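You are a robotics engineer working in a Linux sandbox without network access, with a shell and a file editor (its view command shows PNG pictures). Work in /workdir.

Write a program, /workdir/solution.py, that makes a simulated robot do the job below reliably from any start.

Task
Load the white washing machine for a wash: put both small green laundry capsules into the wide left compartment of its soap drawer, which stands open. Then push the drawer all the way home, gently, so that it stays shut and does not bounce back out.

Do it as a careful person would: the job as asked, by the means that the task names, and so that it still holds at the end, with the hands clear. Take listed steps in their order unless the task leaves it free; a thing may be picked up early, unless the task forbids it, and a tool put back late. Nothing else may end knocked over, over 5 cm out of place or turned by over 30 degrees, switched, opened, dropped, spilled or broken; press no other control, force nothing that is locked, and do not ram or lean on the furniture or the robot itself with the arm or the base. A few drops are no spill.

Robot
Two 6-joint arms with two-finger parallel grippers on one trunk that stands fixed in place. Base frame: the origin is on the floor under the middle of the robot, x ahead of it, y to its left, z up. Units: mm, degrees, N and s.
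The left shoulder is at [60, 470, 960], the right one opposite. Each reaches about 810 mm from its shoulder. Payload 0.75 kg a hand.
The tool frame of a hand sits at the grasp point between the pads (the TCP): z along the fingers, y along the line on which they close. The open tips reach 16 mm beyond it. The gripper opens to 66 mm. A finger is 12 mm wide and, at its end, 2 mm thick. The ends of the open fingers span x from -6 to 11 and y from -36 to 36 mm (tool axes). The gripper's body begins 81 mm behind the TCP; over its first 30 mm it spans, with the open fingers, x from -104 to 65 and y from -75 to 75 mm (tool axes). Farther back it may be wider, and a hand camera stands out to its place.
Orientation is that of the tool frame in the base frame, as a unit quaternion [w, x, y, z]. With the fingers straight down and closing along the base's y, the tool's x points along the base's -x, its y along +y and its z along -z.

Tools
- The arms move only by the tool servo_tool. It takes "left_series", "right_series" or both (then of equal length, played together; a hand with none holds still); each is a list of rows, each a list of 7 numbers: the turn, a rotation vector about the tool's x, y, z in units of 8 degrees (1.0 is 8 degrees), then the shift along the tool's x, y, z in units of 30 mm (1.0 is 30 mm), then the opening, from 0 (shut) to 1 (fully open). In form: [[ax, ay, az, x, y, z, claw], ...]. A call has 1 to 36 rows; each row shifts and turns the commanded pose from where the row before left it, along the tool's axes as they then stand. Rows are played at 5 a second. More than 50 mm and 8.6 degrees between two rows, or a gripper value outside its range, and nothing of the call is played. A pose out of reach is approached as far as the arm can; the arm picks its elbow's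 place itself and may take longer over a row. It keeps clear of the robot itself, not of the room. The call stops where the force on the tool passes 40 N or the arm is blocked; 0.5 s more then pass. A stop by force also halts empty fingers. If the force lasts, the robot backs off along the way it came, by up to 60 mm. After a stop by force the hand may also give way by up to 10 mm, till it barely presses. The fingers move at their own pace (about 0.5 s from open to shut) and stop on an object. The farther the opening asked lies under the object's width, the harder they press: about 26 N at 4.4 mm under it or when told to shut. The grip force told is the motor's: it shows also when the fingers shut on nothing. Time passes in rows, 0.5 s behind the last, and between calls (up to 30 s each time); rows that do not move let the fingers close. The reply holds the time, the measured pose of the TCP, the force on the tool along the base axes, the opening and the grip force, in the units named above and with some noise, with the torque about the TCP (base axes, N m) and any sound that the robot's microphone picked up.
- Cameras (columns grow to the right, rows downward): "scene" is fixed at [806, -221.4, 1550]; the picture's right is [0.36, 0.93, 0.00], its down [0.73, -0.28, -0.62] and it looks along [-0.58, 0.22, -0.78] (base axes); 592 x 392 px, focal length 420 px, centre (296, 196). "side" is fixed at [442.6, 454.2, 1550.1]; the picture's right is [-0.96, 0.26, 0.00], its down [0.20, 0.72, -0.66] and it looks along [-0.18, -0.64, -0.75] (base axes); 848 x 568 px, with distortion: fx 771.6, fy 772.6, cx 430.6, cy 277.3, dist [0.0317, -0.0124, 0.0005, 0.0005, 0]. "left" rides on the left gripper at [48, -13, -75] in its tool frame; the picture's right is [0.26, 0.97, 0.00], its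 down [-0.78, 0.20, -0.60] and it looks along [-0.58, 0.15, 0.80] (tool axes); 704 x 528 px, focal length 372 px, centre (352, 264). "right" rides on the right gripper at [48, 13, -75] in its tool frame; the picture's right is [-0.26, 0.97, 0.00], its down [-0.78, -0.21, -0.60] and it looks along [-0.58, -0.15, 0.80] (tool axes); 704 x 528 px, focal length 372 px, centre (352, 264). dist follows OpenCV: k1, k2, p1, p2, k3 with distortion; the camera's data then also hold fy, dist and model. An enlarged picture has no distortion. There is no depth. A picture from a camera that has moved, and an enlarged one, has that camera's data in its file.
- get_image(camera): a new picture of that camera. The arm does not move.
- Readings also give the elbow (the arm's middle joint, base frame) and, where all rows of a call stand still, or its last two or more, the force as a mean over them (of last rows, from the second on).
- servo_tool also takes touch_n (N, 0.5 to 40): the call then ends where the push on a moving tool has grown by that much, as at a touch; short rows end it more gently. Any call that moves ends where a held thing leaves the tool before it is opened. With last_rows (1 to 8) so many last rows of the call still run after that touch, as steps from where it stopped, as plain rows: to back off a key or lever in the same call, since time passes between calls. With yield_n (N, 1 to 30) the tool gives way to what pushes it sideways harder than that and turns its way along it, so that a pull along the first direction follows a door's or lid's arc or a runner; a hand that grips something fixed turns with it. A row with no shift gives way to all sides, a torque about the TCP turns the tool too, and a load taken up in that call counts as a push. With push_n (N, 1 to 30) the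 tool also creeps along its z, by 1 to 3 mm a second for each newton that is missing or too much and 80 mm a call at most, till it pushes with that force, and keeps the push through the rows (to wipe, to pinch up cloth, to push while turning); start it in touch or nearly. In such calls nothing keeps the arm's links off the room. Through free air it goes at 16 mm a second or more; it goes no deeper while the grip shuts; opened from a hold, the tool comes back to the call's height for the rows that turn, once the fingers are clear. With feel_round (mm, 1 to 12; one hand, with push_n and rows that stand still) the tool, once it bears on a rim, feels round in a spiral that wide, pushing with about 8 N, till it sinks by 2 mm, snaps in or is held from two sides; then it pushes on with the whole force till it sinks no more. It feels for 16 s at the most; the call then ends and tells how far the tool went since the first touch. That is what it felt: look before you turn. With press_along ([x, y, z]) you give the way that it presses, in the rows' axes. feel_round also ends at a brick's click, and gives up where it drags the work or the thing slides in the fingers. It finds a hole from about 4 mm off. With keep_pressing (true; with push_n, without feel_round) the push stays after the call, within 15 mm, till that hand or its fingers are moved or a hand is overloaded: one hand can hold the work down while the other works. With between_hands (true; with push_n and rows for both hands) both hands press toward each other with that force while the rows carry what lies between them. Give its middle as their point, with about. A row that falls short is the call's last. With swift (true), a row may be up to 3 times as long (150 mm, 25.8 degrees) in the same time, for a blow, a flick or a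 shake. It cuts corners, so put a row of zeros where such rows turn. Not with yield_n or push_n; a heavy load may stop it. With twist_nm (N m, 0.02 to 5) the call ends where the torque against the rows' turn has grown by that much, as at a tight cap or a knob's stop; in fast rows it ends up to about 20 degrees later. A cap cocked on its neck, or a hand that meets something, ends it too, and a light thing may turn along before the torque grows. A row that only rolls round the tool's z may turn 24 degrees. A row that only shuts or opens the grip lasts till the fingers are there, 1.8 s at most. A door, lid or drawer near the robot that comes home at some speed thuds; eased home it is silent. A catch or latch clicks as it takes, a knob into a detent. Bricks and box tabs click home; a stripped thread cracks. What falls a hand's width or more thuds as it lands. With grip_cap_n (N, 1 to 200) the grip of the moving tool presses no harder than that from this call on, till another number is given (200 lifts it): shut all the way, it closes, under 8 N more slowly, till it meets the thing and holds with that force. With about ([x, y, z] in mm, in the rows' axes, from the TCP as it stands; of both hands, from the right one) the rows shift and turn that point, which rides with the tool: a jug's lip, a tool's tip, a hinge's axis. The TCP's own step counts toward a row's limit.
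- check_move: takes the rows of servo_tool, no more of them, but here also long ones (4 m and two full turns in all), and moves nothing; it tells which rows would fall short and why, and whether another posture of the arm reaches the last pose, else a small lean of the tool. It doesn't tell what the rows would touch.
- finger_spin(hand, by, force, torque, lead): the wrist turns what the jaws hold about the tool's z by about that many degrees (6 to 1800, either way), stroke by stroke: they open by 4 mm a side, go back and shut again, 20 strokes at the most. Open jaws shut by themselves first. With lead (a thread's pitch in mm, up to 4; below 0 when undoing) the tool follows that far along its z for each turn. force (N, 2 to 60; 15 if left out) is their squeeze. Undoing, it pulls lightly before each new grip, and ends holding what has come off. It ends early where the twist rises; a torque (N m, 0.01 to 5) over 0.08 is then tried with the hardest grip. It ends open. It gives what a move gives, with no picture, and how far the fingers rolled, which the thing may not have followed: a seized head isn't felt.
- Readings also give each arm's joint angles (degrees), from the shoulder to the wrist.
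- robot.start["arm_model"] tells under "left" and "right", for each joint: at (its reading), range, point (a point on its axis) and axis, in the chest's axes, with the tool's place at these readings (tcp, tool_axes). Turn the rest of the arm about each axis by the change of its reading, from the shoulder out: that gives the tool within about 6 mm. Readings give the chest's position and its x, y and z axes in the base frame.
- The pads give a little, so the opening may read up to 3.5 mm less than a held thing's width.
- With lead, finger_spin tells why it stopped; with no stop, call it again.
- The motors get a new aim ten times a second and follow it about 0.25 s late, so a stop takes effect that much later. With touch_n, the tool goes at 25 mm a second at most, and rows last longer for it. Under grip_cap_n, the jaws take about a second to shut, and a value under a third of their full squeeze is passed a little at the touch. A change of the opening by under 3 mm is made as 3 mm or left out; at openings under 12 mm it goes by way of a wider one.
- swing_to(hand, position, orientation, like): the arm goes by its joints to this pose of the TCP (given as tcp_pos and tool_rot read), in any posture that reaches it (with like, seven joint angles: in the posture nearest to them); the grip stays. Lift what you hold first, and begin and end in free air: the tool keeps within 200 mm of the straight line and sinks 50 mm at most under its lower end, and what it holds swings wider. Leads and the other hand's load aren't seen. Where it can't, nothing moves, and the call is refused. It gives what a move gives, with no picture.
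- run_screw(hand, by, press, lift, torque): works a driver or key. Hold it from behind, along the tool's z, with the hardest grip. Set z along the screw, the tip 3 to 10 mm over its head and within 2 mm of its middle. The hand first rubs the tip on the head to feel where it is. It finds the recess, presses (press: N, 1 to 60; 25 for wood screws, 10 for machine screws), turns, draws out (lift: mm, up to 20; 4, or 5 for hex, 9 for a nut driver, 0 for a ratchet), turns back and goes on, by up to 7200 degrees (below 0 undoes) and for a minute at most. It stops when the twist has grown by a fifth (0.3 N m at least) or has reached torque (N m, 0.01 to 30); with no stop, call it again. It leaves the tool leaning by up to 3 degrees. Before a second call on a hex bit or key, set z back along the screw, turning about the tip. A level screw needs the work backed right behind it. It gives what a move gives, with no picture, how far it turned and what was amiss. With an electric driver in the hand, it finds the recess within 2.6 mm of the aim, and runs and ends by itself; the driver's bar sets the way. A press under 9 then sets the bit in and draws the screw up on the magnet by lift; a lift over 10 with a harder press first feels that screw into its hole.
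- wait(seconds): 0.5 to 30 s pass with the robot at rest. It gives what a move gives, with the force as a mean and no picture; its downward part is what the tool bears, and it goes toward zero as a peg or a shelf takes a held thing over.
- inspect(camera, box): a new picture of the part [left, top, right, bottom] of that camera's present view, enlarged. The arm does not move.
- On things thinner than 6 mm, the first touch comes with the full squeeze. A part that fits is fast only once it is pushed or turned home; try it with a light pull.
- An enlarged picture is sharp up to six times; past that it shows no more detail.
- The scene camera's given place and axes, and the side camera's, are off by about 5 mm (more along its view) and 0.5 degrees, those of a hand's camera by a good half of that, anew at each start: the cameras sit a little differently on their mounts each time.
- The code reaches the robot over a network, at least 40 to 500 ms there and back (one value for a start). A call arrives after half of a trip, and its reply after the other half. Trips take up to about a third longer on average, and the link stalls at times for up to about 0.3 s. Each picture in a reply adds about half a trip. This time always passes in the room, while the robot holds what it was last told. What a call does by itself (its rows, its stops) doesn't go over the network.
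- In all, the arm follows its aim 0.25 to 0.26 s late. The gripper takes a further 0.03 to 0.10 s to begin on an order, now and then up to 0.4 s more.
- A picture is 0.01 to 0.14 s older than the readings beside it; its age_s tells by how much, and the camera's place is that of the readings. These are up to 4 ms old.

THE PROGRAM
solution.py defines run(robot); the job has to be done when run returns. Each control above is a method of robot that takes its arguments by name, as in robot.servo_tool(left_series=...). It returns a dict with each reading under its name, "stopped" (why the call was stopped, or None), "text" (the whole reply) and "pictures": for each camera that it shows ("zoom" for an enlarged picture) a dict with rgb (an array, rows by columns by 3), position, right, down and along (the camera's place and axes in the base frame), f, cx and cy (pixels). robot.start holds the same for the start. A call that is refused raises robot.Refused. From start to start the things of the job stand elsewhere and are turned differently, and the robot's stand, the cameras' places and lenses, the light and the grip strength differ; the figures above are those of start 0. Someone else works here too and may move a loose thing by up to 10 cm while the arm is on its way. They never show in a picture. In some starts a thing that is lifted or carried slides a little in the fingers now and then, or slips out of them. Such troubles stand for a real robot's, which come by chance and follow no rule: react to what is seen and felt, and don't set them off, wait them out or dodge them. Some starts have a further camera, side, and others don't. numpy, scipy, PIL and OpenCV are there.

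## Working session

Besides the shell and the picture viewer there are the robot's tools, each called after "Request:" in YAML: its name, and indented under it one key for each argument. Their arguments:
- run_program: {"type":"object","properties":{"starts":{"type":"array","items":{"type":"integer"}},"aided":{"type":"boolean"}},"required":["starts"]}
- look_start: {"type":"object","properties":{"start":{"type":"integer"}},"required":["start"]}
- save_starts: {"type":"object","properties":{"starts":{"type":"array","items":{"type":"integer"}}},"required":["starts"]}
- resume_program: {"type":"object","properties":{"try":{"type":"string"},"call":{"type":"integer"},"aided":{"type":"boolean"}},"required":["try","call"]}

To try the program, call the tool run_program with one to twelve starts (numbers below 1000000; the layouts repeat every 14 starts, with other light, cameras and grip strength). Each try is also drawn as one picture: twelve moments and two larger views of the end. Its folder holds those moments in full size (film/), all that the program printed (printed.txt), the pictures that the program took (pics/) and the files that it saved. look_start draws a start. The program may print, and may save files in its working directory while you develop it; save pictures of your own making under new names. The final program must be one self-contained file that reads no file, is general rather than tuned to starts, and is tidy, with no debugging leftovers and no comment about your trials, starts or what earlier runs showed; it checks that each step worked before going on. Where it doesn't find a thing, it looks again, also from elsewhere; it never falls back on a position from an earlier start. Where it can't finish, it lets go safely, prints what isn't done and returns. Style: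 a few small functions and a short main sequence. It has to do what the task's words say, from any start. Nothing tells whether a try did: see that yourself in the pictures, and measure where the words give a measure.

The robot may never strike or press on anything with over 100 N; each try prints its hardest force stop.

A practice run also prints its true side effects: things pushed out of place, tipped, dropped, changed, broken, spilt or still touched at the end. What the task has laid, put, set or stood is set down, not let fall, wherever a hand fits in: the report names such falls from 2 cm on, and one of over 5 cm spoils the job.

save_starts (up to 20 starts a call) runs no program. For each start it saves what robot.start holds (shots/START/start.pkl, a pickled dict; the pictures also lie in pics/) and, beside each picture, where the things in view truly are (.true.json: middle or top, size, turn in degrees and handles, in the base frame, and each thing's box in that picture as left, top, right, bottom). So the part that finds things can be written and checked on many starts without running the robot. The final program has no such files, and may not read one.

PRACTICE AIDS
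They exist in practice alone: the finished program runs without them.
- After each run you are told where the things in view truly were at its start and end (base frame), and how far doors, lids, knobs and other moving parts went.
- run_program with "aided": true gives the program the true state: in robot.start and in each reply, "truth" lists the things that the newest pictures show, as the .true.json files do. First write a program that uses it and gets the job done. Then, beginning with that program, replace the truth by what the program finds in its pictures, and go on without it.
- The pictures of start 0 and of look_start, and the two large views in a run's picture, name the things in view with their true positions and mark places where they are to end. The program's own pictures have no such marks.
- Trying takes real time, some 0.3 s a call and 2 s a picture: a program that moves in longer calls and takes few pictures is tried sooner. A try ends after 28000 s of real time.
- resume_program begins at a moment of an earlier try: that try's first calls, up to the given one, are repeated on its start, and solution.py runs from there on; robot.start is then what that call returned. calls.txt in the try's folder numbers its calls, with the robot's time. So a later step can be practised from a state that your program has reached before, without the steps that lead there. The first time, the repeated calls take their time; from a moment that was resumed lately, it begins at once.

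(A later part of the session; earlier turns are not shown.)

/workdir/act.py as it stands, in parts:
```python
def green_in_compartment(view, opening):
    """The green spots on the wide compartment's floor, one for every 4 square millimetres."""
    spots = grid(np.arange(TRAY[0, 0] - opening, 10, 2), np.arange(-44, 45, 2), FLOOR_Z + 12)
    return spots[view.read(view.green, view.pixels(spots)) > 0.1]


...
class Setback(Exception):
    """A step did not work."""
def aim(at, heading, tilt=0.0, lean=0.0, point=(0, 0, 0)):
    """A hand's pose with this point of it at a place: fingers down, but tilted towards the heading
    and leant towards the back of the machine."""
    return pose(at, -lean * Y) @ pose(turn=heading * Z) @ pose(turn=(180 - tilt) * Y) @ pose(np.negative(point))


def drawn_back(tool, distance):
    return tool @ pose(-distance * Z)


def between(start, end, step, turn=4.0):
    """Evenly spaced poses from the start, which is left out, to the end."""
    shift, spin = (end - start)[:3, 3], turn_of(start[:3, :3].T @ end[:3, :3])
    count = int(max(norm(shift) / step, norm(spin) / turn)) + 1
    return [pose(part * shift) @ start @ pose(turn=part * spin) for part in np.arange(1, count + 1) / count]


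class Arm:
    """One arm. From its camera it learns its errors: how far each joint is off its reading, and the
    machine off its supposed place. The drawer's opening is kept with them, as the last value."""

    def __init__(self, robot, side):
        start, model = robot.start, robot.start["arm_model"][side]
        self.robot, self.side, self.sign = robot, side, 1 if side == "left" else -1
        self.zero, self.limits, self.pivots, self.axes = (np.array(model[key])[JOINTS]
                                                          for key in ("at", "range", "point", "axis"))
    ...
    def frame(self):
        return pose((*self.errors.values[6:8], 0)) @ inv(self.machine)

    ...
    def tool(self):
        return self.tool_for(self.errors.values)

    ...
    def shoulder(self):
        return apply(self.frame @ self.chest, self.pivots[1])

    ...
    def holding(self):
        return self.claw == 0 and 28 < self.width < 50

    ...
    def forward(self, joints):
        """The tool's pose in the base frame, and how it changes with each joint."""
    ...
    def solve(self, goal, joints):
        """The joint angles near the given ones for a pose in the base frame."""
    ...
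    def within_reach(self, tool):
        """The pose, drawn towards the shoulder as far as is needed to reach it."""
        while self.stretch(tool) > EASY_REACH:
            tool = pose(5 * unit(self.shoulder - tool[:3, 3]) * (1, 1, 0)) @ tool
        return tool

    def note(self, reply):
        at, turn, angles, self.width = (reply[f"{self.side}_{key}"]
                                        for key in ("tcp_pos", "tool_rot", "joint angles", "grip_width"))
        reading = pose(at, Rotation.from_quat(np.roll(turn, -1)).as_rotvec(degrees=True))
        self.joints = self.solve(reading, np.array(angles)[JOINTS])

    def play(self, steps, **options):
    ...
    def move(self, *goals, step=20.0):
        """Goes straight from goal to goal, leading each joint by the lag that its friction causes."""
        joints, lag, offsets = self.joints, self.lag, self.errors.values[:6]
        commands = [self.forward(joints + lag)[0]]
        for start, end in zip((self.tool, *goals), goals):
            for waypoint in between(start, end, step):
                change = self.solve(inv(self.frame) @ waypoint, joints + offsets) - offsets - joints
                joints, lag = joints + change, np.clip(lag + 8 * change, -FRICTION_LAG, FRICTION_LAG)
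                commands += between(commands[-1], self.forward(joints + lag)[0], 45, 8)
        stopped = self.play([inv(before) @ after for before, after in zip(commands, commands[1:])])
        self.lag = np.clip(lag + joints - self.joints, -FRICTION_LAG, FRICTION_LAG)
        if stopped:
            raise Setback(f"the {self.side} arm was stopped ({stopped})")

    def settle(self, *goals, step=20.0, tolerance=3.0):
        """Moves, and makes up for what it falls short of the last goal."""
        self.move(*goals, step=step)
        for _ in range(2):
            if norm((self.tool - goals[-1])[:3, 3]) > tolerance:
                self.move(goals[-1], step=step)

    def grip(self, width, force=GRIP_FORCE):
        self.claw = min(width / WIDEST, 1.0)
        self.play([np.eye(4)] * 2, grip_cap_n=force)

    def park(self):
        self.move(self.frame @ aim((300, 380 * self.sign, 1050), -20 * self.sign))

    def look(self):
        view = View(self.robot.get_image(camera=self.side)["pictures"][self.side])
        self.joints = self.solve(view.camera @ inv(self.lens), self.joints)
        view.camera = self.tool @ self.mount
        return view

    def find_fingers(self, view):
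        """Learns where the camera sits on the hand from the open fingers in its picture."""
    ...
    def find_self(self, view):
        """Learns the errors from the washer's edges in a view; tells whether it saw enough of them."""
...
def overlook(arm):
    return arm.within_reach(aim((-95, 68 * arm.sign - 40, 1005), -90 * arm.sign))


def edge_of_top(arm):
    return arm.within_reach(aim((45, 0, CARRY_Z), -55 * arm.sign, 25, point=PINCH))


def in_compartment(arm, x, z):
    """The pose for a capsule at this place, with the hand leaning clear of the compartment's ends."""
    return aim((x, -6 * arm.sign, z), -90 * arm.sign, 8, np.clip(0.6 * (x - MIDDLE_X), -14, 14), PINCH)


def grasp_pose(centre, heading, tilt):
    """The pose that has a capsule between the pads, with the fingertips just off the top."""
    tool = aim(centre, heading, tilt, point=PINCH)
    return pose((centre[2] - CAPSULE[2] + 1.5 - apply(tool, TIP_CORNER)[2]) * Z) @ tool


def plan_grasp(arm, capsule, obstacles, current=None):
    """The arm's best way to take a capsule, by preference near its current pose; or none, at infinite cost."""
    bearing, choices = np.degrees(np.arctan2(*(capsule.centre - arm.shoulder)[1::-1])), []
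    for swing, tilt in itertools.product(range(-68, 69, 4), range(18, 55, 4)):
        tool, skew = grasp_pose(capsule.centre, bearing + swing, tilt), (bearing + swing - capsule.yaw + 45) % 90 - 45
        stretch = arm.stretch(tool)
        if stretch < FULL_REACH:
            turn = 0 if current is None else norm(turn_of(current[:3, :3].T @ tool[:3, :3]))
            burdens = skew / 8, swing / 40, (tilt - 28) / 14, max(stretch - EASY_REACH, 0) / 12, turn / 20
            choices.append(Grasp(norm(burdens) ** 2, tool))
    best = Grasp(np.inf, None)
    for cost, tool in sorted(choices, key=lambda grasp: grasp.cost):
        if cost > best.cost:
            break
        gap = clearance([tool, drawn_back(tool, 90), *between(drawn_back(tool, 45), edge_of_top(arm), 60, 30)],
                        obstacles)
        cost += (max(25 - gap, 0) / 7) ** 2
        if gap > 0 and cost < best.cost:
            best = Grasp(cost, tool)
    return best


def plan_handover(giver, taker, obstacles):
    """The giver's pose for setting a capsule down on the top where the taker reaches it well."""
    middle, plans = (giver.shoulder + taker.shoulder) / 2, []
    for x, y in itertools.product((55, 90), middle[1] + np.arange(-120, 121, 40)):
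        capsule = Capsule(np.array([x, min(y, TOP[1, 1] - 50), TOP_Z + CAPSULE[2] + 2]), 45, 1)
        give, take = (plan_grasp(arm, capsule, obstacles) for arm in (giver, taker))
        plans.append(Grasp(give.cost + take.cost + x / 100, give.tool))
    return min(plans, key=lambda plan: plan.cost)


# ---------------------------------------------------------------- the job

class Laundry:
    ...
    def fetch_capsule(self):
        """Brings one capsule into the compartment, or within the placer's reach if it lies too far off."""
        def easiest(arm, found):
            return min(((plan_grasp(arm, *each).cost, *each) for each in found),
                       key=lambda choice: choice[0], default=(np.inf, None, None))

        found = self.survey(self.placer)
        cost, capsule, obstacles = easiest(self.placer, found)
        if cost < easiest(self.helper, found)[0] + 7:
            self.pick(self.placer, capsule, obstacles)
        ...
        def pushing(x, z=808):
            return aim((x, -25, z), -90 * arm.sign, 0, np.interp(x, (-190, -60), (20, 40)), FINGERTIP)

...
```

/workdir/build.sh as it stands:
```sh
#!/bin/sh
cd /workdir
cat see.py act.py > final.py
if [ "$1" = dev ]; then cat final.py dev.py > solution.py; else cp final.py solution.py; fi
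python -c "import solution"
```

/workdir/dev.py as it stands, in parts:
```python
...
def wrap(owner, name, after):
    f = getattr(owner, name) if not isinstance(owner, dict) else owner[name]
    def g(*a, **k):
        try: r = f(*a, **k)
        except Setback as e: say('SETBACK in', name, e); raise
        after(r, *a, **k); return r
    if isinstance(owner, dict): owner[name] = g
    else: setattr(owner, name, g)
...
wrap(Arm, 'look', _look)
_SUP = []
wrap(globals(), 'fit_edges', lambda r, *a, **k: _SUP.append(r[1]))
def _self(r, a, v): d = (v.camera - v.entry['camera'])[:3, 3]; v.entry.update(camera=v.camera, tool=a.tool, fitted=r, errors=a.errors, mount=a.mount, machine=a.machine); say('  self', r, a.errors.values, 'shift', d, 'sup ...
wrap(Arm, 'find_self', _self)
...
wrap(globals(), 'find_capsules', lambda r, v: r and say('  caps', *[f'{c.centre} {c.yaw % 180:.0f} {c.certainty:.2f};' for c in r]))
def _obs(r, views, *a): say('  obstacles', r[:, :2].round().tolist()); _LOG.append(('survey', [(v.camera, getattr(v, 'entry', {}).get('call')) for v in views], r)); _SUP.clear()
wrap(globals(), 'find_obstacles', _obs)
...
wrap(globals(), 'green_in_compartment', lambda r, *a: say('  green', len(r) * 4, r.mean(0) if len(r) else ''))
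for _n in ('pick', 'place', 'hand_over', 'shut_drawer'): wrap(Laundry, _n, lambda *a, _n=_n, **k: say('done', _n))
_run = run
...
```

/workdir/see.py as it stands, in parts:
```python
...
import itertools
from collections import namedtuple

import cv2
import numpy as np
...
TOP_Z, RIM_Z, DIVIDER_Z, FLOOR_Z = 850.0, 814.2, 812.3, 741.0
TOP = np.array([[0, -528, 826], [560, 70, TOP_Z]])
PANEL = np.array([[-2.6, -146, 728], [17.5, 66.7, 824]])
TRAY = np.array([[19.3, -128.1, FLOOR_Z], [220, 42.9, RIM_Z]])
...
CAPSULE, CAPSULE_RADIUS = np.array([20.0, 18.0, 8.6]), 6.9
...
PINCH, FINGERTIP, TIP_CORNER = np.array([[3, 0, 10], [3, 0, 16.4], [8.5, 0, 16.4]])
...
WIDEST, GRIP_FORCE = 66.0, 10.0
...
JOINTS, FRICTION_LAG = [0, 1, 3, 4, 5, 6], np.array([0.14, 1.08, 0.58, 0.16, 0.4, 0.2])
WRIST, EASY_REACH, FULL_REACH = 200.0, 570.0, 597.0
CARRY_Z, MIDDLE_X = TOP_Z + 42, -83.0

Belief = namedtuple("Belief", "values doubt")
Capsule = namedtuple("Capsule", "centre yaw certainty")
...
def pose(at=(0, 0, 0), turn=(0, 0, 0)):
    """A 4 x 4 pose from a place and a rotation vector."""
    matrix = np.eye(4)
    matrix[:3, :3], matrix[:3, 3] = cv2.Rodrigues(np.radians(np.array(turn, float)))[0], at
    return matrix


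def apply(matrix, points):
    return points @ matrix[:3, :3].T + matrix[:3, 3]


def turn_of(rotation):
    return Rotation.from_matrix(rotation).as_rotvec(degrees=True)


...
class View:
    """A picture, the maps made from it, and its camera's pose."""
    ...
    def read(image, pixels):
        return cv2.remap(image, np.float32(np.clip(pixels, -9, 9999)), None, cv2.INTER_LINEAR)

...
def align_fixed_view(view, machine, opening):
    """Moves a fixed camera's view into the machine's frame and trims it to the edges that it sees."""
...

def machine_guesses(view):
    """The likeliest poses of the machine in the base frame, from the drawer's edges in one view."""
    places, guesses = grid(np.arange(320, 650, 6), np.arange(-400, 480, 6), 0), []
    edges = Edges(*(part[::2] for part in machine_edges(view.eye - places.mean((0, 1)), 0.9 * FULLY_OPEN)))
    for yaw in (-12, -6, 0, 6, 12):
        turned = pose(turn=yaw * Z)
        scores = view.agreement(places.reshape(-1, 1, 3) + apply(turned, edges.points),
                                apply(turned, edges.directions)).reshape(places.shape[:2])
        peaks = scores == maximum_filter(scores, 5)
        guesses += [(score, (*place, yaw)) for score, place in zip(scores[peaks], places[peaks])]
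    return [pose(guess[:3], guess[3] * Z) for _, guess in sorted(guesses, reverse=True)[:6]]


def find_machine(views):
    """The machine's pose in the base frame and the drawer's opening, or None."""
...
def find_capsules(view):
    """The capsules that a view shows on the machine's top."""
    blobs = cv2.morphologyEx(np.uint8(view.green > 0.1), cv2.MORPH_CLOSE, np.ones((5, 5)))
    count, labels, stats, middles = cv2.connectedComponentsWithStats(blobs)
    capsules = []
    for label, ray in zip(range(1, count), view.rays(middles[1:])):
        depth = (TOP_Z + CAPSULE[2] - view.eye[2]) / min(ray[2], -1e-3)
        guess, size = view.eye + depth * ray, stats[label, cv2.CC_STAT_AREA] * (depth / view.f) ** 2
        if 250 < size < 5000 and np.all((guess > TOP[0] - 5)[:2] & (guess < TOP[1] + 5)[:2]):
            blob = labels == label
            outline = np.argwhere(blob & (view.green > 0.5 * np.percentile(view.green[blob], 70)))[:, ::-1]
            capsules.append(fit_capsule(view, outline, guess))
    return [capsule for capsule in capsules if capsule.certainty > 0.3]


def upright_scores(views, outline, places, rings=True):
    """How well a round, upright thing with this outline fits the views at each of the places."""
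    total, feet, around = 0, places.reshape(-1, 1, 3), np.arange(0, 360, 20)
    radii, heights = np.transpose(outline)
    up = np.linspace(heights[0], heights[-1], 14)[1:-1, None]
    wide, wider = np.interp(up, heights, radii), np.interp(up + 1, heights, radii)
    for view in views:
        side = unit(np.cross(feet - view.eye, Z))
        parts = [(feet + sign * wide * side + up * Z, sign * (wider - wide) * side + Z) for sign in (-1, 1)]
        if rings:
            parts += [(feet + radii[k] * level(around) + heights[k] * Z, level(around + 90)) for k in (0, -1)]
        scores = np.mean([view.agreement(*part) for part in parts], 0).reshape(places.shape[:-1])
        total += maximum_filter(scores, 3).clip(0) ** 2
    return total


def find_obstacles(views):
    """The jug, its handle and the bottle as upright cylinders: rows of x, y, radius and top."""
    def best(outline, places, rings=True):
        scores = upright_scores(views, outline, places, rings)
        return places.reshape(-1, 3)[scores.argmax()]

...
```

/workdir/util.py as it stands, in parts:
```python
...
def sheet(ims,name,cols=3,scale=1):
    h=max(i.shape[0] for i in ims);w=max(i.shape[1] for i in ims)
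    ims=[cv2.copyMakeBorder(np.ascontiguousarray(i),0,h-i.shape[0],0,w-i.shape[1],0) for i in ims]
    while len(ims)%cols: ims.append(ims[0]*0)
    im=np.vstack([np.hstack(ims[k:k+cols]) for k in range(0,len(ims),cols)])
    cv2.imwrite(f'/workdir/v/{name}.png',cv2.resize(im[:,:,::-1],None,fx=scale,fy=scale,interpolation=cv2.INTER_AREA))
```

```bash
cd /workdir && sed -i 's/errors=a.errors,/errors=tuple(a.errors),/' dev.py && cut -c1-170 runs/007_start0/debug.txt | sed 's/ q \[.*//' | grep -v "plan\|caps" | awk 'NR>=4' | cut -c1-150 | grep -v " -70\.\| 1005\." | tail -n +5; grep -i "click\|thud" runs/007_start0/calls.txt | head
```

```text
  20.7   self True [ -0.7   0.1   0.4   0.7  -1.6  -0.8   3.6   2.2 178.6] shift [ 1.2  0.3 -0.8] support [104 104 104]
  20.7   obstacles [[230.0, -353.0], [405.0, -148.0], [487.0, -116.0]]
  25.2 #13 l to [ 43. -46. 925.] err [ 0.3 -4.2  1.8] [ 0.2  0.1 -0.4] F [-10.  15.   2.] w 66.0
  26.9 #15 l to [ 76. -54. 888.] err [ 3.5 -2.1  1. ] [-0.3 -0.3  0.4] F [-14.  20.   0.] w 66.0
  28.7 #17 l to [102. -56. 866.] err [ 2.9 -2.9 -0.8] [-0.2 -0.4 -0.2] F [-17.  22.   4.] w 66.0
  29.5 #18 l to [102. -56. 866.] err [ 2.4 -1.9 -0.8] [-0.  -0.5 -0.5] F [ 18. -24.  -1.] w 65.8
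  32.2 #19 grip (0,) 35.9 8.4
  33.9 #20 l to [ 85. -54. 898.] err [  0.4   3.1 -13.8] [1.3 0.4 0.3] F [ 17. -22.  -6.] w 32.9
  35.1 #21 l to [ 85. -54. 898.] err [ 0.1 -1.2  2. ] [-0.2 -0.2 -0. ] F [  7. -12.  -6.] w 32.9
  35.1 done pick
  40.6 #22 l to [-62.  -8. 902.] err [0.3 1.2 4.1] [-0.3 -0.3  0.3] F [ 11. -14.  -3.] w 32.9
  40.6   self True [ -0.9   0.   -0.    0.9  -1.   -1.1   5.1  -0.9 180.4] shift [ 2.8 -2.2  2.5] support [72 84 80]
  43.5 #24 l to [-62.  -8. 839.] err [ 1.2 -2.2  5.9] [-0.5 -0.7 -0. ] F [1. 0. 4.] w 32.9
  44.5 #25 l to [-62.  -8. 839.] err [-1.4  1.3 -0.1] [ 0.2  0.1 -0.1] F [-1.  2.  3.] w 32.9
  47.0 #26 l to [-62.  -8. 770.] err [ 2.2 -0.2  2.1] [ 0.  -0.1 -0.1] F [-1.  2.  7.] w 32.9
  47.9 #27 l to [-62.  -8. 770.] err [ 2.5 -0.5  0.9] [-0.1 -0.3  0.1] F [ 3. -4.  8.] w 33.0
  49.4 #28 grip (45.0,) 44.9 0.0
  52.9 #29 l to [-62.  -8. 902.] err [-2.3 -0.  -4.2] [ 0.2  0.1 -0.1] F [ 1.  0. -8.] w 44.9
  52.9 done place
  54.2 #30 l to [-65.  -8. 945.] err [ 0.  -0.5  0.5] [-0.  0. -0.] F [ 0. -0. -7.] w 44.9
  55.4 #31 grip (66.0,) 65.9 0.1
  56.9   self True [ -0.9   0.1  -0.1   1.   -0.5  -1.    5.7  -0.7 180. ] shift [-0.4  0.4  0.7] support [183 183 153]
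  56.9   green 1264 [-53.1   3.7 753. ]
  60.4   self True [ -0.7  -0.1   0.    1.   -0.5  -0.8   6.5  -0.7 180.2] shift [-0.8  0.   0.3] support [129 129 129]
  63.4   self True [ -0.6  -0.1   0.2   1.   -0.7  -0.9   7.6  -0.5 180.1] shift [ 0.4 -0.3 -1.2] support [105 105 105]
  63.4   obstacles [[230.0, -348.0], [395.0, -143.0], [482.0, -129.0]]
  69.1 #40 l to [-155.  332. 1050.] err [-2.9 -1.5  3.2] [-1.2 -0.4  0.5] F [10. -5.  3.] w 65.9
  73.5   mount [ 2.5 -0.3 -3.5] [0.  0.1 0. ] 96.0
  73.5   self True [ -0.6   0.5  -0.1  -1.4   0.   -3.    7.4   3.  179. ] shift [13.9 -3.  -0.7] support [113 120 118 165 165 153 135 102 103]
  78.3   self True [ -0.1   0.4   0.2  -1.2   0.2  -2.5  11.7   1.8 179.3] shift [ 0.5  0.7 -0.3] support [155 155 154]
  81.2   self True [ -0.1   0.3   0.3  -1.3   0.2  -2.6  12.5   1.9 179.5] shift [ 0.3 -0.5  0.2] support [86 87 87]
  81.2   obstacles [[225.0, -353.0], [395.0, -143.0], [454.0, -78.0]]
  85.3 #49 r to [  55. -261.  950.] err [ 2.6  3.4 -0.6] [ 0.2  0.6 -0. ] F [-12.  -7.  -0.] w 66.0
  86.9 #51 r to [  79. -256.  899.] err [ 3.   3.8 -0.3] [ 0.2 -0.2  0.5] F [-13.  -7.   1.] w 66.0
  89.0 #53 r to [  93. -253.  868.] err [ 3.8  1.4 -1.2] [ 0.1 -0.2 -0.1] F [-13.  -7.   2.] w 66.0
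  89.8 #54 r to [  93. -253.  868.] err [ 3.3  1.2 -1.6] [ 0.1 -0.1 -0. ] F [16.  9. -4.] w 65.9
  92.3 #55 grip (0,) 35.9 8.3
  94.3 #56 r to [  84. -255.  906.] err [ 0.7  0.2 -4.4] [-0.1  0.3 -0. ] F [16.  8. -5.] w 32.8
  94.3 done pick
  98.6 #57 r to [ 54. -49. 907.] err [2.3 1.  3.7] [-0.2 -0.4 -0. ] F [-18. -20.  -3.] w 32.8
 100.7 #58 r to [ 54. -49. 872.] err [ 0.6  1.4 -0.9] [-0.3 -0.3  0.2] F [3. 3. 5.] w 32.8
 102.0 #59 grip (66.0,) 65.8 0.0
 104.1 #60 r to [ 33. -71. 935.] err [-0.7 -1.8 -9.2] [-1.   0.5 -0.2] F [17. 17. -2.] w 65.8
 104.1 done hand_over
 105.0 #61 r to [ 32. -73. 945.] err [-0.5 -0.1  0.6] [-0.1  0.3 -0.1] F [ 4.  4. -7.] w 65.8
 106.1 #62 grip (66.0,) 65.8 0.2
 111.0 #63 r to [-149. -426. 1050.] err [-5.7 -1.4  4. ] [ 1.1 -0.8 -0.1] F [10.  6.  4.] w 65.8
 115.3   self True [ -0.7  -0.3   0.4   1.   -0.7  -0.7   8.   -0.7 179.8] shift [0.3 0.6 0.7] support [186 186 187]
 115.3   green 1264 [-53.1   3.7 753. ]
 118.8   self True [ -0.6  -0.3   0.4   1.   -0.6  -0.7   8.4  -0.6 180. ] shift [-0.5 -0.1  0.4] support [130 130 130]
 121.8   self True [ -0.5  -0.3   0.6   1.   -0.8  -0.7   9.   -0.6 179.9] shift [ 0.3 -0.2 -1.1] support [107 107 107]
 121.8   obstacles [[220.0, -353.0], [400.0, -143.0], [484.0, -116.0]]
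 125.7 #72 l to [ 24. -20. 950.] err [-0.5  0.3  0. ] [0.5 0.1 0.3] F [-14.  15.  -2.] w 65.9
 127.3 #74 l to [ 41. -35. 900.] err [ 2.7 -1.8  0.7] [ 0.1  0.1 -0.1] F [-15.  16.   0.] w 65.9
 129.3 #76 l to [ 51. -45. 870.] err [ 3.9 -3.5 -1.6] [ 0.  -0.1 -0.2] F [-16.  18.   2.] w 65.8
 130.2 #77 l to [ 51. -45. 870.] err [ 3.7 -3.2 -1.7] [-0.3 -0.8 -0.7] F [ 19. -21.   2.] w 65.8
 131.1 #78 l to [ 51. -45. 870.] err [ 0.2  0.2 -1.7] [-0.  -0.4 -0.1] F [ 13. -13.  -0.] w 65.8
 133.9 #79 grip (0,) 31.7 7.0
 135.8 #80 l to [ 43. -38. 908.] err [ -3.9   4.4 -17.9] [ 1.7  1.2 -0.6] F [ 14. -16.  -4.] w 29.9
 137.1 #81 l to [ 43. -38. 908.] err [-1.  -0.3  0.7] [ 0.  -0.1 -0.1] F [ 12. -12.  -2.] w 29.9
 137.1 done pick
 140.8 #82 l to [-105.   -8.  902.] err [ 0.7 -2.4  3.8] [-0.6 -0.7  0. ] F [-8. 10. -1.] w 29.9
 140.8   self True [ -0.4  -0.4   0.4   0.9  -0.7  -0.8   9.7  -0.7 180.8] shift [ 0.3 -0.5  1.4] support [93 91 80]
 143.7 #84 l to [-105.   -8.  839.] err [-0.9  0.7 -2.5] [ 0.2  0.  -0.3] F [ 2. -2.  4.] w 29.9
 146.2 #85 l to [-105.   -8.  770.] err [-0.8  2.  -1.3] [ 0.3  0.1 -0. ] F [-1.  1.  5.] w 29.9
 147.9 #86 grip (41.9,) 42.0 0.0
 151.3 #87 l to [-105.   -8.  902.] err [-0.3  0.2 -1. ] [ 0.1  0.3 -0.2] F [-0.  0. -8.] w 41.9
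 151.3 done place
 152.6 #88 l to [-105.   -7.  945.] err [-1.2  0.8  1.8] [-0.   0.  -0.1] F [-0. -1. -8.] w 41.9
 153.9 #89 grip (66.0,) 65.9 0.1
 155.6   self True [ -0.5  -0.4   0.4   1.   -0.5  -0.7   9.8  -1.  180.6] shift [0.  0.3 0.3] support [190 190 190]
 155.6   green 2480 [-80.7   1.  753. ]
 160.3 #92 grip (0,) 0.0 3.9
 162.8 #93 l to [-217.  -28.  885.] err [ 4.4 -0.4 -2.2] [-0.1 -0.2  0.2] F [ 0. -3.  4.] w 0.0
 164.7 #94 l to [-217.  -28.  823.] err [-0.1 -1.5 -2.2] [ 0.2 -0.6 -0.1] F [ 1. -3.  4.] w 0.0
 173.7 #96 l to [-36. -28. 821.] err [-4.5 -3.9 -4.7] [ 0.   0.6 -0.6] F [-8. 14.  6.] w 0.0
 175.6 #97 l to [-31. -28. 821.] err [-0.1 -1.7  0.1] [ 0.2  0.1 -0.2] F [-5.  5. -3.] w 0.0
 176.8 #98 l to [-26. -28. 821.] err [ 2.7 -1.8  2.4] [-0.6 -0.3 -0.3] F [-6.  8.  6.] w 0.0
 177.9 #99 l to [-21. -28. 821.] err [ 0.5  0.3 -2.7] [ 0.  -0.1 -0.2] F [-10.  15.   4.] w 0.0
 179.2 #100 l to [-16. -28. 821.] err [-3.  -0.6 -3.9] [0.6 0.5 0.1] F [-14.  18.   6.] w 0.0
 180.9 # 101 heard: click
 180.9 #101 l to [-11. -28. 821.] err [-5.6 -1.7 -3.9] [ 0.4  0.6 -0.2] F [-14.   7.   3.] w 0.0
 182.8 # 102 STOPPED stopped in row 6 (left hand): the force on the tool passed its limit at 40 N (the readings are from after the stop); the commande
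 182.8 SETBACK in move the left arm was stopped (stopped in row 6 (left hand): the force on the tool passed its limit at 40 N (the readings are from a
 184.9 #103 l to [-71. -28. 913.] err [-1.5  2.2 -0.6] [ 0.7 -0.2  0.2] F [ 1.  0. -6.] w 0.0
 186.6 #104 grip (66.0,) 65.8 0.1
 192.4 #107 l to [-130.  -20.  930.] err [ 0.4 -0.2 -2.6] [ 0.4 -0.1 -0.3] F [ 3. -2.  6.] w 65.8
 192.4 done shut_drawer
 197.7 #111 l to [-153.  331. 1050.] err [-2.5  1.1  5.5] [-0.7 -0.3 -0.2] F [ 0.  0. -7.] w 65.8
```

```bash
cd /workdir && sed 's/ q \[.*//' runs/007_start8/debug.txt | grep "self\|obstacles\|grip\|green\|SETB\|click" | cut -c1-140 | head -30;  sed 's/ q \[.*//' runs/007_start8/debug.txt | tail -16 | cut -c1-130; ls runs/007_start0/pics | grep png | tail -8; python -c "
import util,cv2,glob
ims=[]
for r in ('007_start0','007_start8'):
    f=sorted(glob.glob(f'runs/{r}/pics/*.png'))
    l=[x for x in f if 'left' in x]
    ims+=[cv2.imread(x)[:,:,::-1] for x in l[-3:]]
util.sheet(ims,'a',3,.7)"
```

```text
  13.6   self True [ -0.7  -0.8   0.1   3.5   0.6  -0.2  -1.7   6.7 181.6] shift [-6.8  6.6  8.4] support [132 134 152 182 173 148 143 133 1
  13.6   green 0 
  17.8   self True [ -1.2  -0.8  -0.1   3.7   0.5  -0.8  -2.8   6.7 181.4] shift [1.6 1.5 0.1] support [126 126 126]
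  20.6   self True [ -0.9  -0.8   0.4   4.1  -0.3  -0.8   0.5   9.4 180.9] shift [ 0.8  0.8 -2.3] support [98 99 98]
  20.6   obstacles [[220.0, -348.0], [255.0, -148.0], [278.0, -233.0]]
  30.1 #18 grip (0,) 31.7 7.2
  37.2   self True [ -1.   -0.7   0.4   4.1  -0.2  -0.8   0.9   9.7 180.8] shift [ 0.9  0.7 -0.7] support [85 86 84]
  45.3 #27 grip (42.4,) 42.3 0.1
  51.2 #30 grip (66.0,) 66.0 0.2
  52.8   self True [ -1.   -0.7   0.3   4.1  -0.   -0.8   0.9   9.7 180.8] shift [-0.3  0.3  0.8] support [197 197 197]
  52.8   green 1092 [-58.8   3.4 753. ]
  56.1   self True [ -1.   -0.8   0.2   4.1   0.   -0.8   0.8  10.  180.9] shift [-0.1  0.3  0.7] support [122 123 122]
  58.8   self True [ -0.8  -0.7   0.4   4.2  -0.2  -0.7   2.2  10.4 180.8] shift [ 0.5 -0.6 -1. ] support [105 105 105]
  58.8   obstacles [[215.0, -348.0], [250.0, -148.0], [282.0, -230.0]]
  69.2 #45 grip (0,) 36.6 5.9
  77.6   self True [ -0.8  -0.6   0.3   4.3  -0.1  -0.8   1.9  10.7 180.9] shift [-0.5 -0.3 -0.4] support [90 90 85]
  84.0 #53 grip (45.6,) 45.5 0.0
  89.8 #56 grip (66.0,) 65.5 0.0
  91.4   self True [ -0.9  -0.6   0.2   4.2   0.   -0.7   1.5  10.8 180.7] shift [-0.1  0.8  0.9] support [190 189 189]
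  91.4   green 2144 [-84.5   0.1 753. ]
  95.7 #59 grip (0,) 0.0 9.3
 117.5 # 70 heard: click
 119.3 SETBACK in move the left arm was stopped (stopped in row 6 (left hand): the force on the tool passed its limit at 40 N (the readings 
 122.7 #73 grip (66.0,) 66.0 0.0
 101.7 #63 l to [-217.  -28.  823.] err [-0.7  0.5 -1.7] [0.  0.1 0. ] F [-3.  8.  0.] w 0.0
 110.5 #65 l to [-36. -28. 821.] err [-2.1 -5.5 -1.6] [-0.6  0.3 -0.5] F [-9. 13.  4.] w 0.0
 112.1 #66 l to [-31. -28. 821.] err [ 1.1 -2.9  0.4] [-0.3  0.1 -0.1] F [-6.  6.  2.] w 0.0
 113.3 #67 l to [-26. -28. 821.] err [-0.1 -0.2 -3.4] [ 0.4  0.2 -0.6] F [-8. 10.  6.] w 0.0
 114.7 #68 l to [-21. -28. 821.] err [ 1.4 -1.9  0.4] [-0.   0.1  0. ] F [-10.  13.   3.] w 0.0
 115.9 #69 l to [-16. -28. 821.] err [-2.7 -3.8 -1.4] [-0.3  0.1 -0.5] F [-16.  15.   8.] w 0.0
 117.5 # 70 heard: click
 117.5 #70 l to [-11. -28. 821.] err [-5.2 -4.7 -2.2] [-0.4  0.4 -0.1] F [-18.  16.   8.] w 0.0
 119.3 # 71 STOPPED stopped in row 6 (left hand): the force on the tool passed its limit at 40 N (the readings are from after the 
 119.3 SETBACK in move the left arm was stopped (stopped in row 6 (left hand): the force on the tool passed its limit at 40 N (the
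 121.3 #72 l to [-71. -28. 913.] err [-0.2  1.5  4.4] [-0.  -0.2  0.2] F [ 1.  1. -8.] w 0.0
 122.7 #73 grip (66.0,) 66.0 0.0
 125.7 #74 l to [ -95.   28. 1005.] err [-3.1  1.1  2.5] [-0.3 -0.2  0. ] F [-12.  13.  -6.] w 66.0
 128.7 #76 l to [-130.  -20.  930.] err [ 0.2  1.1 -1.2] [ 0.1 -0.2 -0.1] F [ 1. -2.  6.] w 66.0
 128.7 done shut_drawer
 133.1 #80 l to [-149.  286. 1050.] err [-2.6  0.5  2.1] [-1.  -0.7  0. ] F [ 1. -1. -8.] w 66.0
090_left.png
092_left.png
102_left.png
112_left.png
130_left.png
132_left.png
134_scene.png
135_side.png
```

View /workdir/v/a.png

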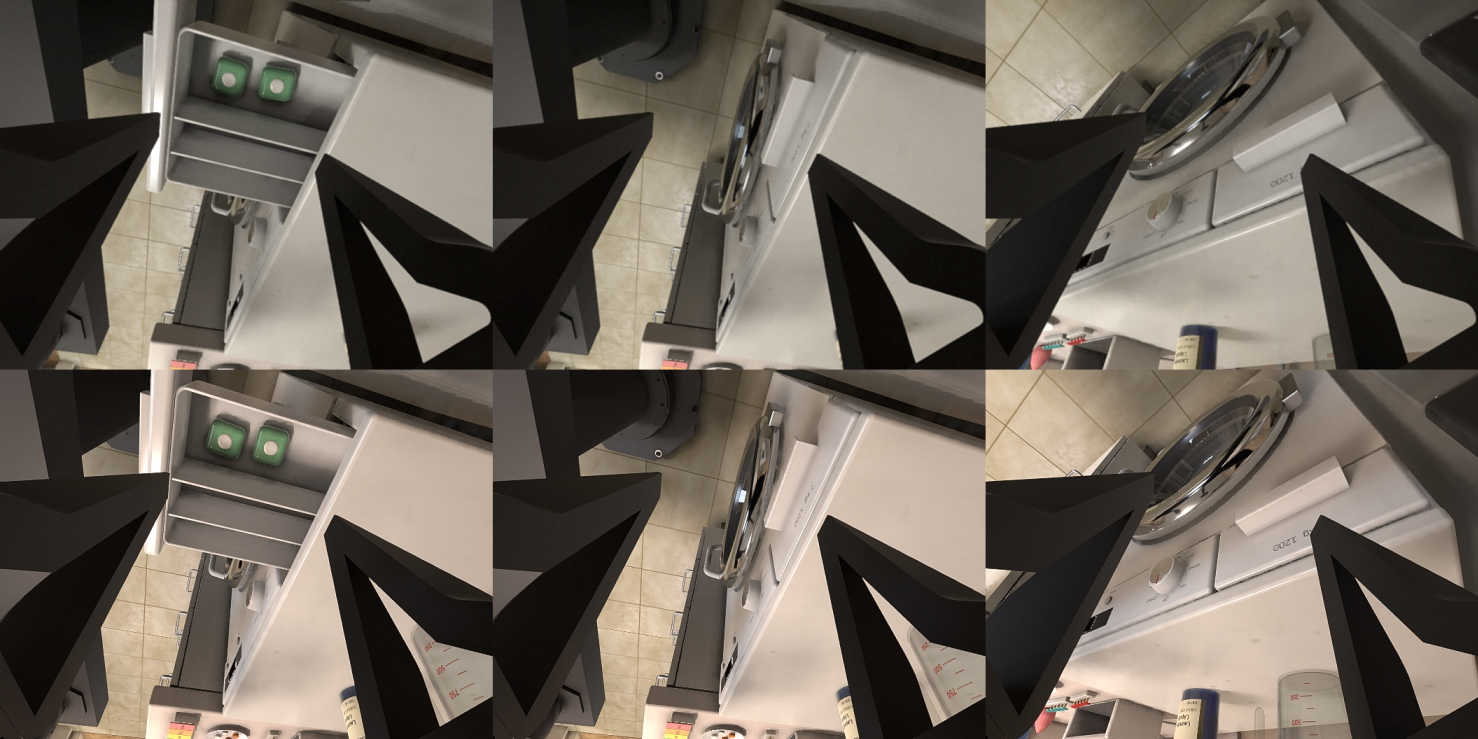

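```bash
cd /workdir && python - <<'E'
s=open('act.py').read()
def rep(a,b):
    global s
    assert s.count(a)==1,(a,s.count(a))
    s=s.replace(a,b)
rep("28 < self.width < 50","20 < self.width < 50")
rep('''        self.joints = self.solve(reading, np.array(angles)[JOINTS])
''','''        self.joints, self.clicked = self.solve(reading, np.array(angles)[JOINTS]), "click" in reply["text"]
''')
rep('''        """Goes straight from goal to goal, leading each joint by the lag that its friction causes."""
        joints, lag, offsets = self.joints, self.lag, self.errors.values[:6]
        commands = [self.forward(joints + lag)[0]]
        for start, end in zip((self.tool, *goals), goals):
            for waypoint in between(start, end, step):
                change = self.solve(inv(self.frame) @ waypoint, joints + offsets) - offsets - joints
                joints, lag = joints + change, np.clip(lag + 8 * change, -FRICTION_LAG, FRICTION_LAG)
                commands += between(commands[-1], self.forward(joints + lag)[0], 45, 8)
''','''        """Goes straight from goal to goal and eases to a halt, leading each joint by its friction's lag."""
        path = [self.tool]
        for goal in goals:
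            path += between(path[-1], goal, step)
        path[-1:] = [blend(*path[-2:], part) for part in (0.55, 0.85, 1)]
        joints, lag, offsets = self.joints, self.lag, self.errors.values[:6]
        commands = [self.forward(joints + lag)[0]]
        for waypoint in path[1:]:
            change = self.solve(inv(self.frame) @ waypoint, joints + offsets) - offsets - joints
            joints, lag = joints + change, np.clip(lag + 8 * change, -FRICTION_LAG, FRICTION_LAG)
            commands += between(commands[-1], self.forward(joints + lag)[0], 45, 8)
''')
a=s.index("def between");b=s.index("class Arm")
s=s[:a]+'''def raised(tool, height):
    return pose(height * Z) @ tool


def gap_between(start, end):
    """The distance and the angle from one pose to another."""
    return norm((end - start)[:3, 3]), norm(turn_of(start[:3, :3].T @ end[:3, :3]))


def blend(start, end, part):
    return pose(part * (end - start)[:3, 3]) @ start @ pose(turn=part * turn_of(start[:3, :3].T @ end[:3, :3]))


def between(start, end, step, turn=4.0):
    """Evenly spaced poses from the start, which is left out, to the end."""
    count = int(max(np.divide(gap_between(start, end), (step, turn)))) + 1
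    return [blend(start, end, k / count) for k in range(1, count + 1)]


'''+s[b:]
rep("if norm((self.tool - goals[-1])[:3, 3]) > tolerance:","if gap_between(self.tool, goals[-1])[0] > tolerance:")
rep("tolerance=3.0","tolerance=6.0")
rep("turn = 0 if current is None else norm(turn_of(current[:3, :3].T @ tool[:3, :3]))","turn = 0 if current is None else gap_between(current, tool)[1]")
rep("return pose((centre[2] - CAPSULE[2] + 1.5 - apply(tool, TIP_CORNER)[2]) * Z) @ tool","return raised(tool, centre[2] - 6.5 - apply(tool, TIP_CORNER)[2])")
rep('''def grasp_pose(''','''def pushing(arm, x, z=808.0):
    """The pose for the fingertips at the drawer's front; the hand leans back as the top's edge nears."""
    return aim((x, -25, z), -90 * arm.sign, 0, np.interp(x, (-190, -60), (20, 40)), FINGERTIP)


def grasp_pose(''')
a=s.index("# ---------------------------------------------------------------- the job")
s=s[:a]+'''# ---------------------------------------------------------------- the steps

def pick(arm, capsule, obstacles):
    """Closes in on a capsule, looking again at each stage, and grips it; returns the hand's pose."""
    grasp = plan_grasp(arm, capsule, obstacles).tool
    for distance in (90, 34, 34, 34, 34):
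        arm.settle(drawn_back(grasp, distance))
        expected = capsule.centre
        capsule = min(find_capsules(arm.look()), key=lambda each: norm(each.centre - expected), default=None)
        if capsule is None or norm(capsule.centre - expected) > 30:
            raise Setback("a capsule was no longer where it had been seen")
        grasp = plan_grasp(arm, capsule, obstacles, arm.tool).tool
        if grasp is None:
            raise Setback("a capsule lies out of reach")
        if distance < 90 and max(gap_between(arm.tool, drawn_back(grasp, distance))) < 10:
            arm.settle(grasp, step=7)
            arm.grip(0)
            if arm.holding:
                return grasp
            raise Setback("the fingers missed a capsule")
    raise Setback("the hand did not line up with a capsule")


def set_on_top(arm, spot):
    arm.settle(raised(spot, 35), step=15)
    arm.settle(spot, step=6, tolerance=4)
    arm.grip(WIDEST)
    arm.move(drawn_back(spot, 70), step=12)


def set_in_compartment(arm, green):
    """Sets the held capsule down in the end of the wide compartment that is freer of green."""
    back_is_taken = len(green) > 75 and green[:, 0].mean() > MIDDLE_X
    x = TRAY[0, 0] - arm.opening + 53 if back_is_taken else -60
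    arm.settle(edge_of_top(arm), in_compartment(arm, x, CARRY_Z), step=15)
    arm.find_self(arm.look())
    for z in (RIM_Z + 15, FLOOR_Z + 19):
        arm.settle(in_compartment(arm, x, z), step=8, tolerance=4)
    if not arm.holding or arm.tool[2, 3] > FLOOR_Z + 46:
        raise Setback("a capsule did not get down into the compartment")
    arm.grip(arm.width + 14)
    arm.move(in_compartment(arm, x, CARRY_Z), step=10)


def push_drawer_home(arm):
    """Eases the drawer in with shut fingers and presses it, bit by bit, till its catch has taken."""
    start = PANEL[0, 0] - arm.opening - 28
    arm.grip(0)
    arm.move(pushing(arm, start, 870))
    arm.settle(pushing(arm, start), step=10)
    arm.move(pushing(arm, max(start, -60)), step=6)
    arm.move(pushing(arm, -16), step=3)
    with suppress(Setback):
        for _ in range(12):
            caught = arm.clicked
            arm.move(pose(2.5 * X) @ arm.tool)
            if caught:
                break
    arm.move(pushing(arm, -45), pushing(arm, -70, 900))
    arm.grip(WIDEST)


# ---------------------------------------------------------------- the job

class Laundry:
    """The two arms and what is known of the washer.

    The placer is the arm nearer the drawer; the helper brings it capsules that lie beyond its reach.
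    """

    def __init__(self, robot):
        self.robot, self.arms = robot, [Arm(robot, side) for side in ("left", "right")]
        self.placer = self.helper = self.active = self.picked_at = None
        self.green, self.loaded = np.zeros((0, 3)), 0

    def fixed_views(self):
        return [View(self.robot.get_image(camera=name)["pictures"][name])
                for name in ("scene", "side") if name in self.robot.start["pictures"]]

    def find_washer(self):
        for arm in self.arms:
            arm.park()
        found = find_machine(self.fixed_views())
        if found is None:
            raise Setback("the washer's open drawer is not to be seen")
        for arm in self.arms:
            arm.machine, arm.errors.values[-1] = found
        self.placer, self.helper = sorted(self.arms, key=lambda arm: abs(arm.shoulder[1]))

    def look_at_drawer(self, arm):
        """Brings this arm over the drawer, with the other out of the way; returns its view from there."""
        if self.active not in (None, arm):
            self.active.park()
        self.active = arm
        for shift in (0, 30, -30):
            arm.move(arm.within_reach(pose((shift, shift * arm.sign, abs(shift))) @ overlook(arm)))
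            view = arm.look()
            if not arm.calibrated:
                arm.find_fingers(view)
            if arm.find_self(view):
                return view
        raise Setback(f"the {arm.side} hand's camera does not make out the drawer")

    def count_loaded(self):
        green = green_in_compartment(self.look_at_drawer(self.placer), self.placer.opening)
        self.loaded += len(green) > len(self.green) + 100
        self.green = green
        return self.loaded

    def survey(self, arm):
        """Looks over the top; returns each capsule on it with the obstacles to taking it."""
        views = []
        for headings in ((-50, -15), (-80, -32, 15)):
            for heading in headings:
                arm.move(arm.within_reach(aim((-70, 130 * arm.sign - 100, 1020), heading * arm.sign, 25)))
                views.append(arm.look())
                arm.find_self(views[-1])
            views += aligned(self.fixed_views(), arm.machine, arm.opening)
            if capsules := capsules_in(views):
                break
        obstacles = np.vstack([*([*each.centre[:2], 24, TOP_Z + 18] for each in capsules), find_obstacles(views)])
        return [(capsule, np.delete(obstacles, index, 0)) for index, capsule in enumerate(capsules)]

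    def choose(self):
        """The arm to use next, its capsule and the obstacles to it."""
        found = self.survey(self.placer)
        cost, *choice = easiest(self.placer, found)
        if cost < easiest(self.helper, found)[0] + HANDOVER_COST:
            return self.placer, *choice
        self.look_at_drawer(self.helper)
        cost, *choice = easiest(self.helper, self.survey(self.helper))
        if cost == np.inf:
            raise Setback("no capsule is to be seen within reach")
        return self.helper, *choice

    def fetch_capsule(self):
        """Brings a capsule into the compartment, or else within the placer's reach."""
        arm, capsule, obstacles = self.choose()
        spot = plan_handover(arm, self.placer, obstacles) if arm is self.helper else None
        self.picked_at = pick(arm, capsule, obstacles)
        arm.settle(raised(drawn_back(self.picked_at, 22), 18), step=8)
        if arm is self.helper:
            set_on_top(arm, spot)
        else:
            set_in_compartment(arm, self.green)

    def withdraw(self):
        """Lifts the working hand clear and opens it; a capsule still in it is first put back."""
        arm = self.active
        if arm.holding:
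            arm.rise(CARRY_Z + 10)
            if arm.tool[0, 3] < 0:
                arm.move(edge_of_top(arm), step=15)
            set_on_top(arm, raised(self.picked_at, 2))
        arm.rise(930)
        arm.grip(WIDEST)

    def load_capsules(self):
        for _ in range(ATTEMPTS):
            if self.count_loaded() == 2:
                return
            try:
                self.fetch_capsule()
            except Setback as setback:
                print(f"Trying again: {setback}.")
            self.withdraw()
        raise Setback("the capsules could not both be loaded")

    def shut_drawer(self):
        push_drawer_home(self.placer)
        self.placer.move(overlook(self.placer))
        self.placer.look()
        self.placer.move(aim((-130, -20, 930), -50 * self.placer.sign, 10))
        self.placer.look()


def run(robot):
    job = Laundry(robot)
    job.find_washer()
    job.load_capsules()
    job.shut_drawer()
    job.placer.park()
'''
rep('''    def park(self):''','''    def rise(self, z):
        self.move(raised(self.tool, max(z - self.tool[2, 3], 0)), step=10)

    def park(self):''')
rep('''def plan_handover(''','''def easiest(arm, found):
    """The cost of the arm's easiest grasp among capsules and their obstacles, and that pair."""
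    return min(((plan_grasp(arm, *each).cost, *each) for each in found),
               key=lambda choice: choice[0], default=(np.inf, None, None))


def plan_handover(''')
rep('''    return min(plans, key=lambda plan: plan.cost)
''','''    best = min(plans, key=lambda plan: plan.cost)
    if best.cost == np.inf:
        raise Setback("there is no free place that both arms reach")
    return best.tool
''')
open('act.py','w').write(s)
s=open('see.py').read()
rep("from collections import namedtuple\n","from collections import namedtuple\nfrom contextlib import suppress\n")
rep("CARRY_Z, MIDDLE_X = TOP_Z + 42, -83.0\n","CARRY_Z, MIDDLE_X = TOP_Z + 42, -83.0\nHANDOVER_COST, ATTEMPTS = 7, 12\n")
rep('''def machine_guesses(''','''def aligned(views, machine, opening):
    """Those of the fixed cameras' views that could be brought into the machine's frame."""
    for view in views:
        view.camera, _, support = align_fixed_view(view, machine, opening)
        if support > 60:
            yield view


def machine_guesses(''')
rep('''def upright_scores(''','''def capsules_in(views):
    """Each capsule once, as its surest view shows it."""
    capsules = []
    for capsule in sorted((each for view in views for each in find_capsules(view)), key=lambda c: -c.certainty):
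        if all(norm((capsule.centre - other.centre)[:2]) > 32 for other in capsules):
            capsules.append(capsule)
    return capsules


def upright_scores(''')
rep("(guess < TOP[1] + 5)[:2]","(guess < TOP[1] + 100)[:2]")
open('see.py','w').write(s)
s=open('dev.py').read()
rep("for _n in ('pick', 'place', 'hand_over', 'shut_drawer'): wrap(Laundry, _n,","for _n in ('pick', 'set_on_top', 'set_in_compartment', 'push_drawer_home'): wrap(globals(), _n,")
rep("_LOG.append(('survey', [(v.camera, getattr(v, 'entry', {}).get('call')) for v in views], r))","_LOG.append(('survey', [(v.camera, v.pic, hasattr(v, 'entry')) for v in views], r))")
rep("_SUP = []","_SUP = []\nwrap(View, '__init__', lambda r, v, p: setattr(v, 'pic', p))")
open('dev.py','w').write(s)
E
./build.sh dev
cat > ev.py <<'E'
"""short digest of runs: python ev.py 008"""
import sys,glob,re
for d in sorted(glob.glob(f'/workdir/runs/{sys.argv[1]}_*'),key=lambda d:int(d.split('start')[1])):
    t=open(d+'/debug.txt').read().split('\n');out=[];last=''
    for l in t:
        if 'SETBACK' in l:
            m=l.split(' ',1)[1].split('SETBACK in')[1].strip().split(' ',1)[1]
            if m!=last: out.append(f'[{l.split()[0]}s {m[:110]}]')
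            last=m
        elif ' done ' in l: out.append({'pick':'P','set_on_top':'T','set_in_compartment':'C','push_drawer_home':'D'}[l.split()[-1]]);last=''
        elif 'heard' in l: out.append('<'+l.split('heard:')[1].strip()+'>')
        elif 'green' in l and ' green 0' not in l: out.append('g'+l.split()[2])
        elif 'self False' in l: out.append('selfFAIL')
        elif 'Traceback' in l: out.append('CRASH')
        elif ' grip (0,)' in l and float(l.split()[-2])>0.5: out.append('w'+l.split()[-2])
    print(d.split('/')[-1],' '.join(out))
E
```

```text
(no output)
```

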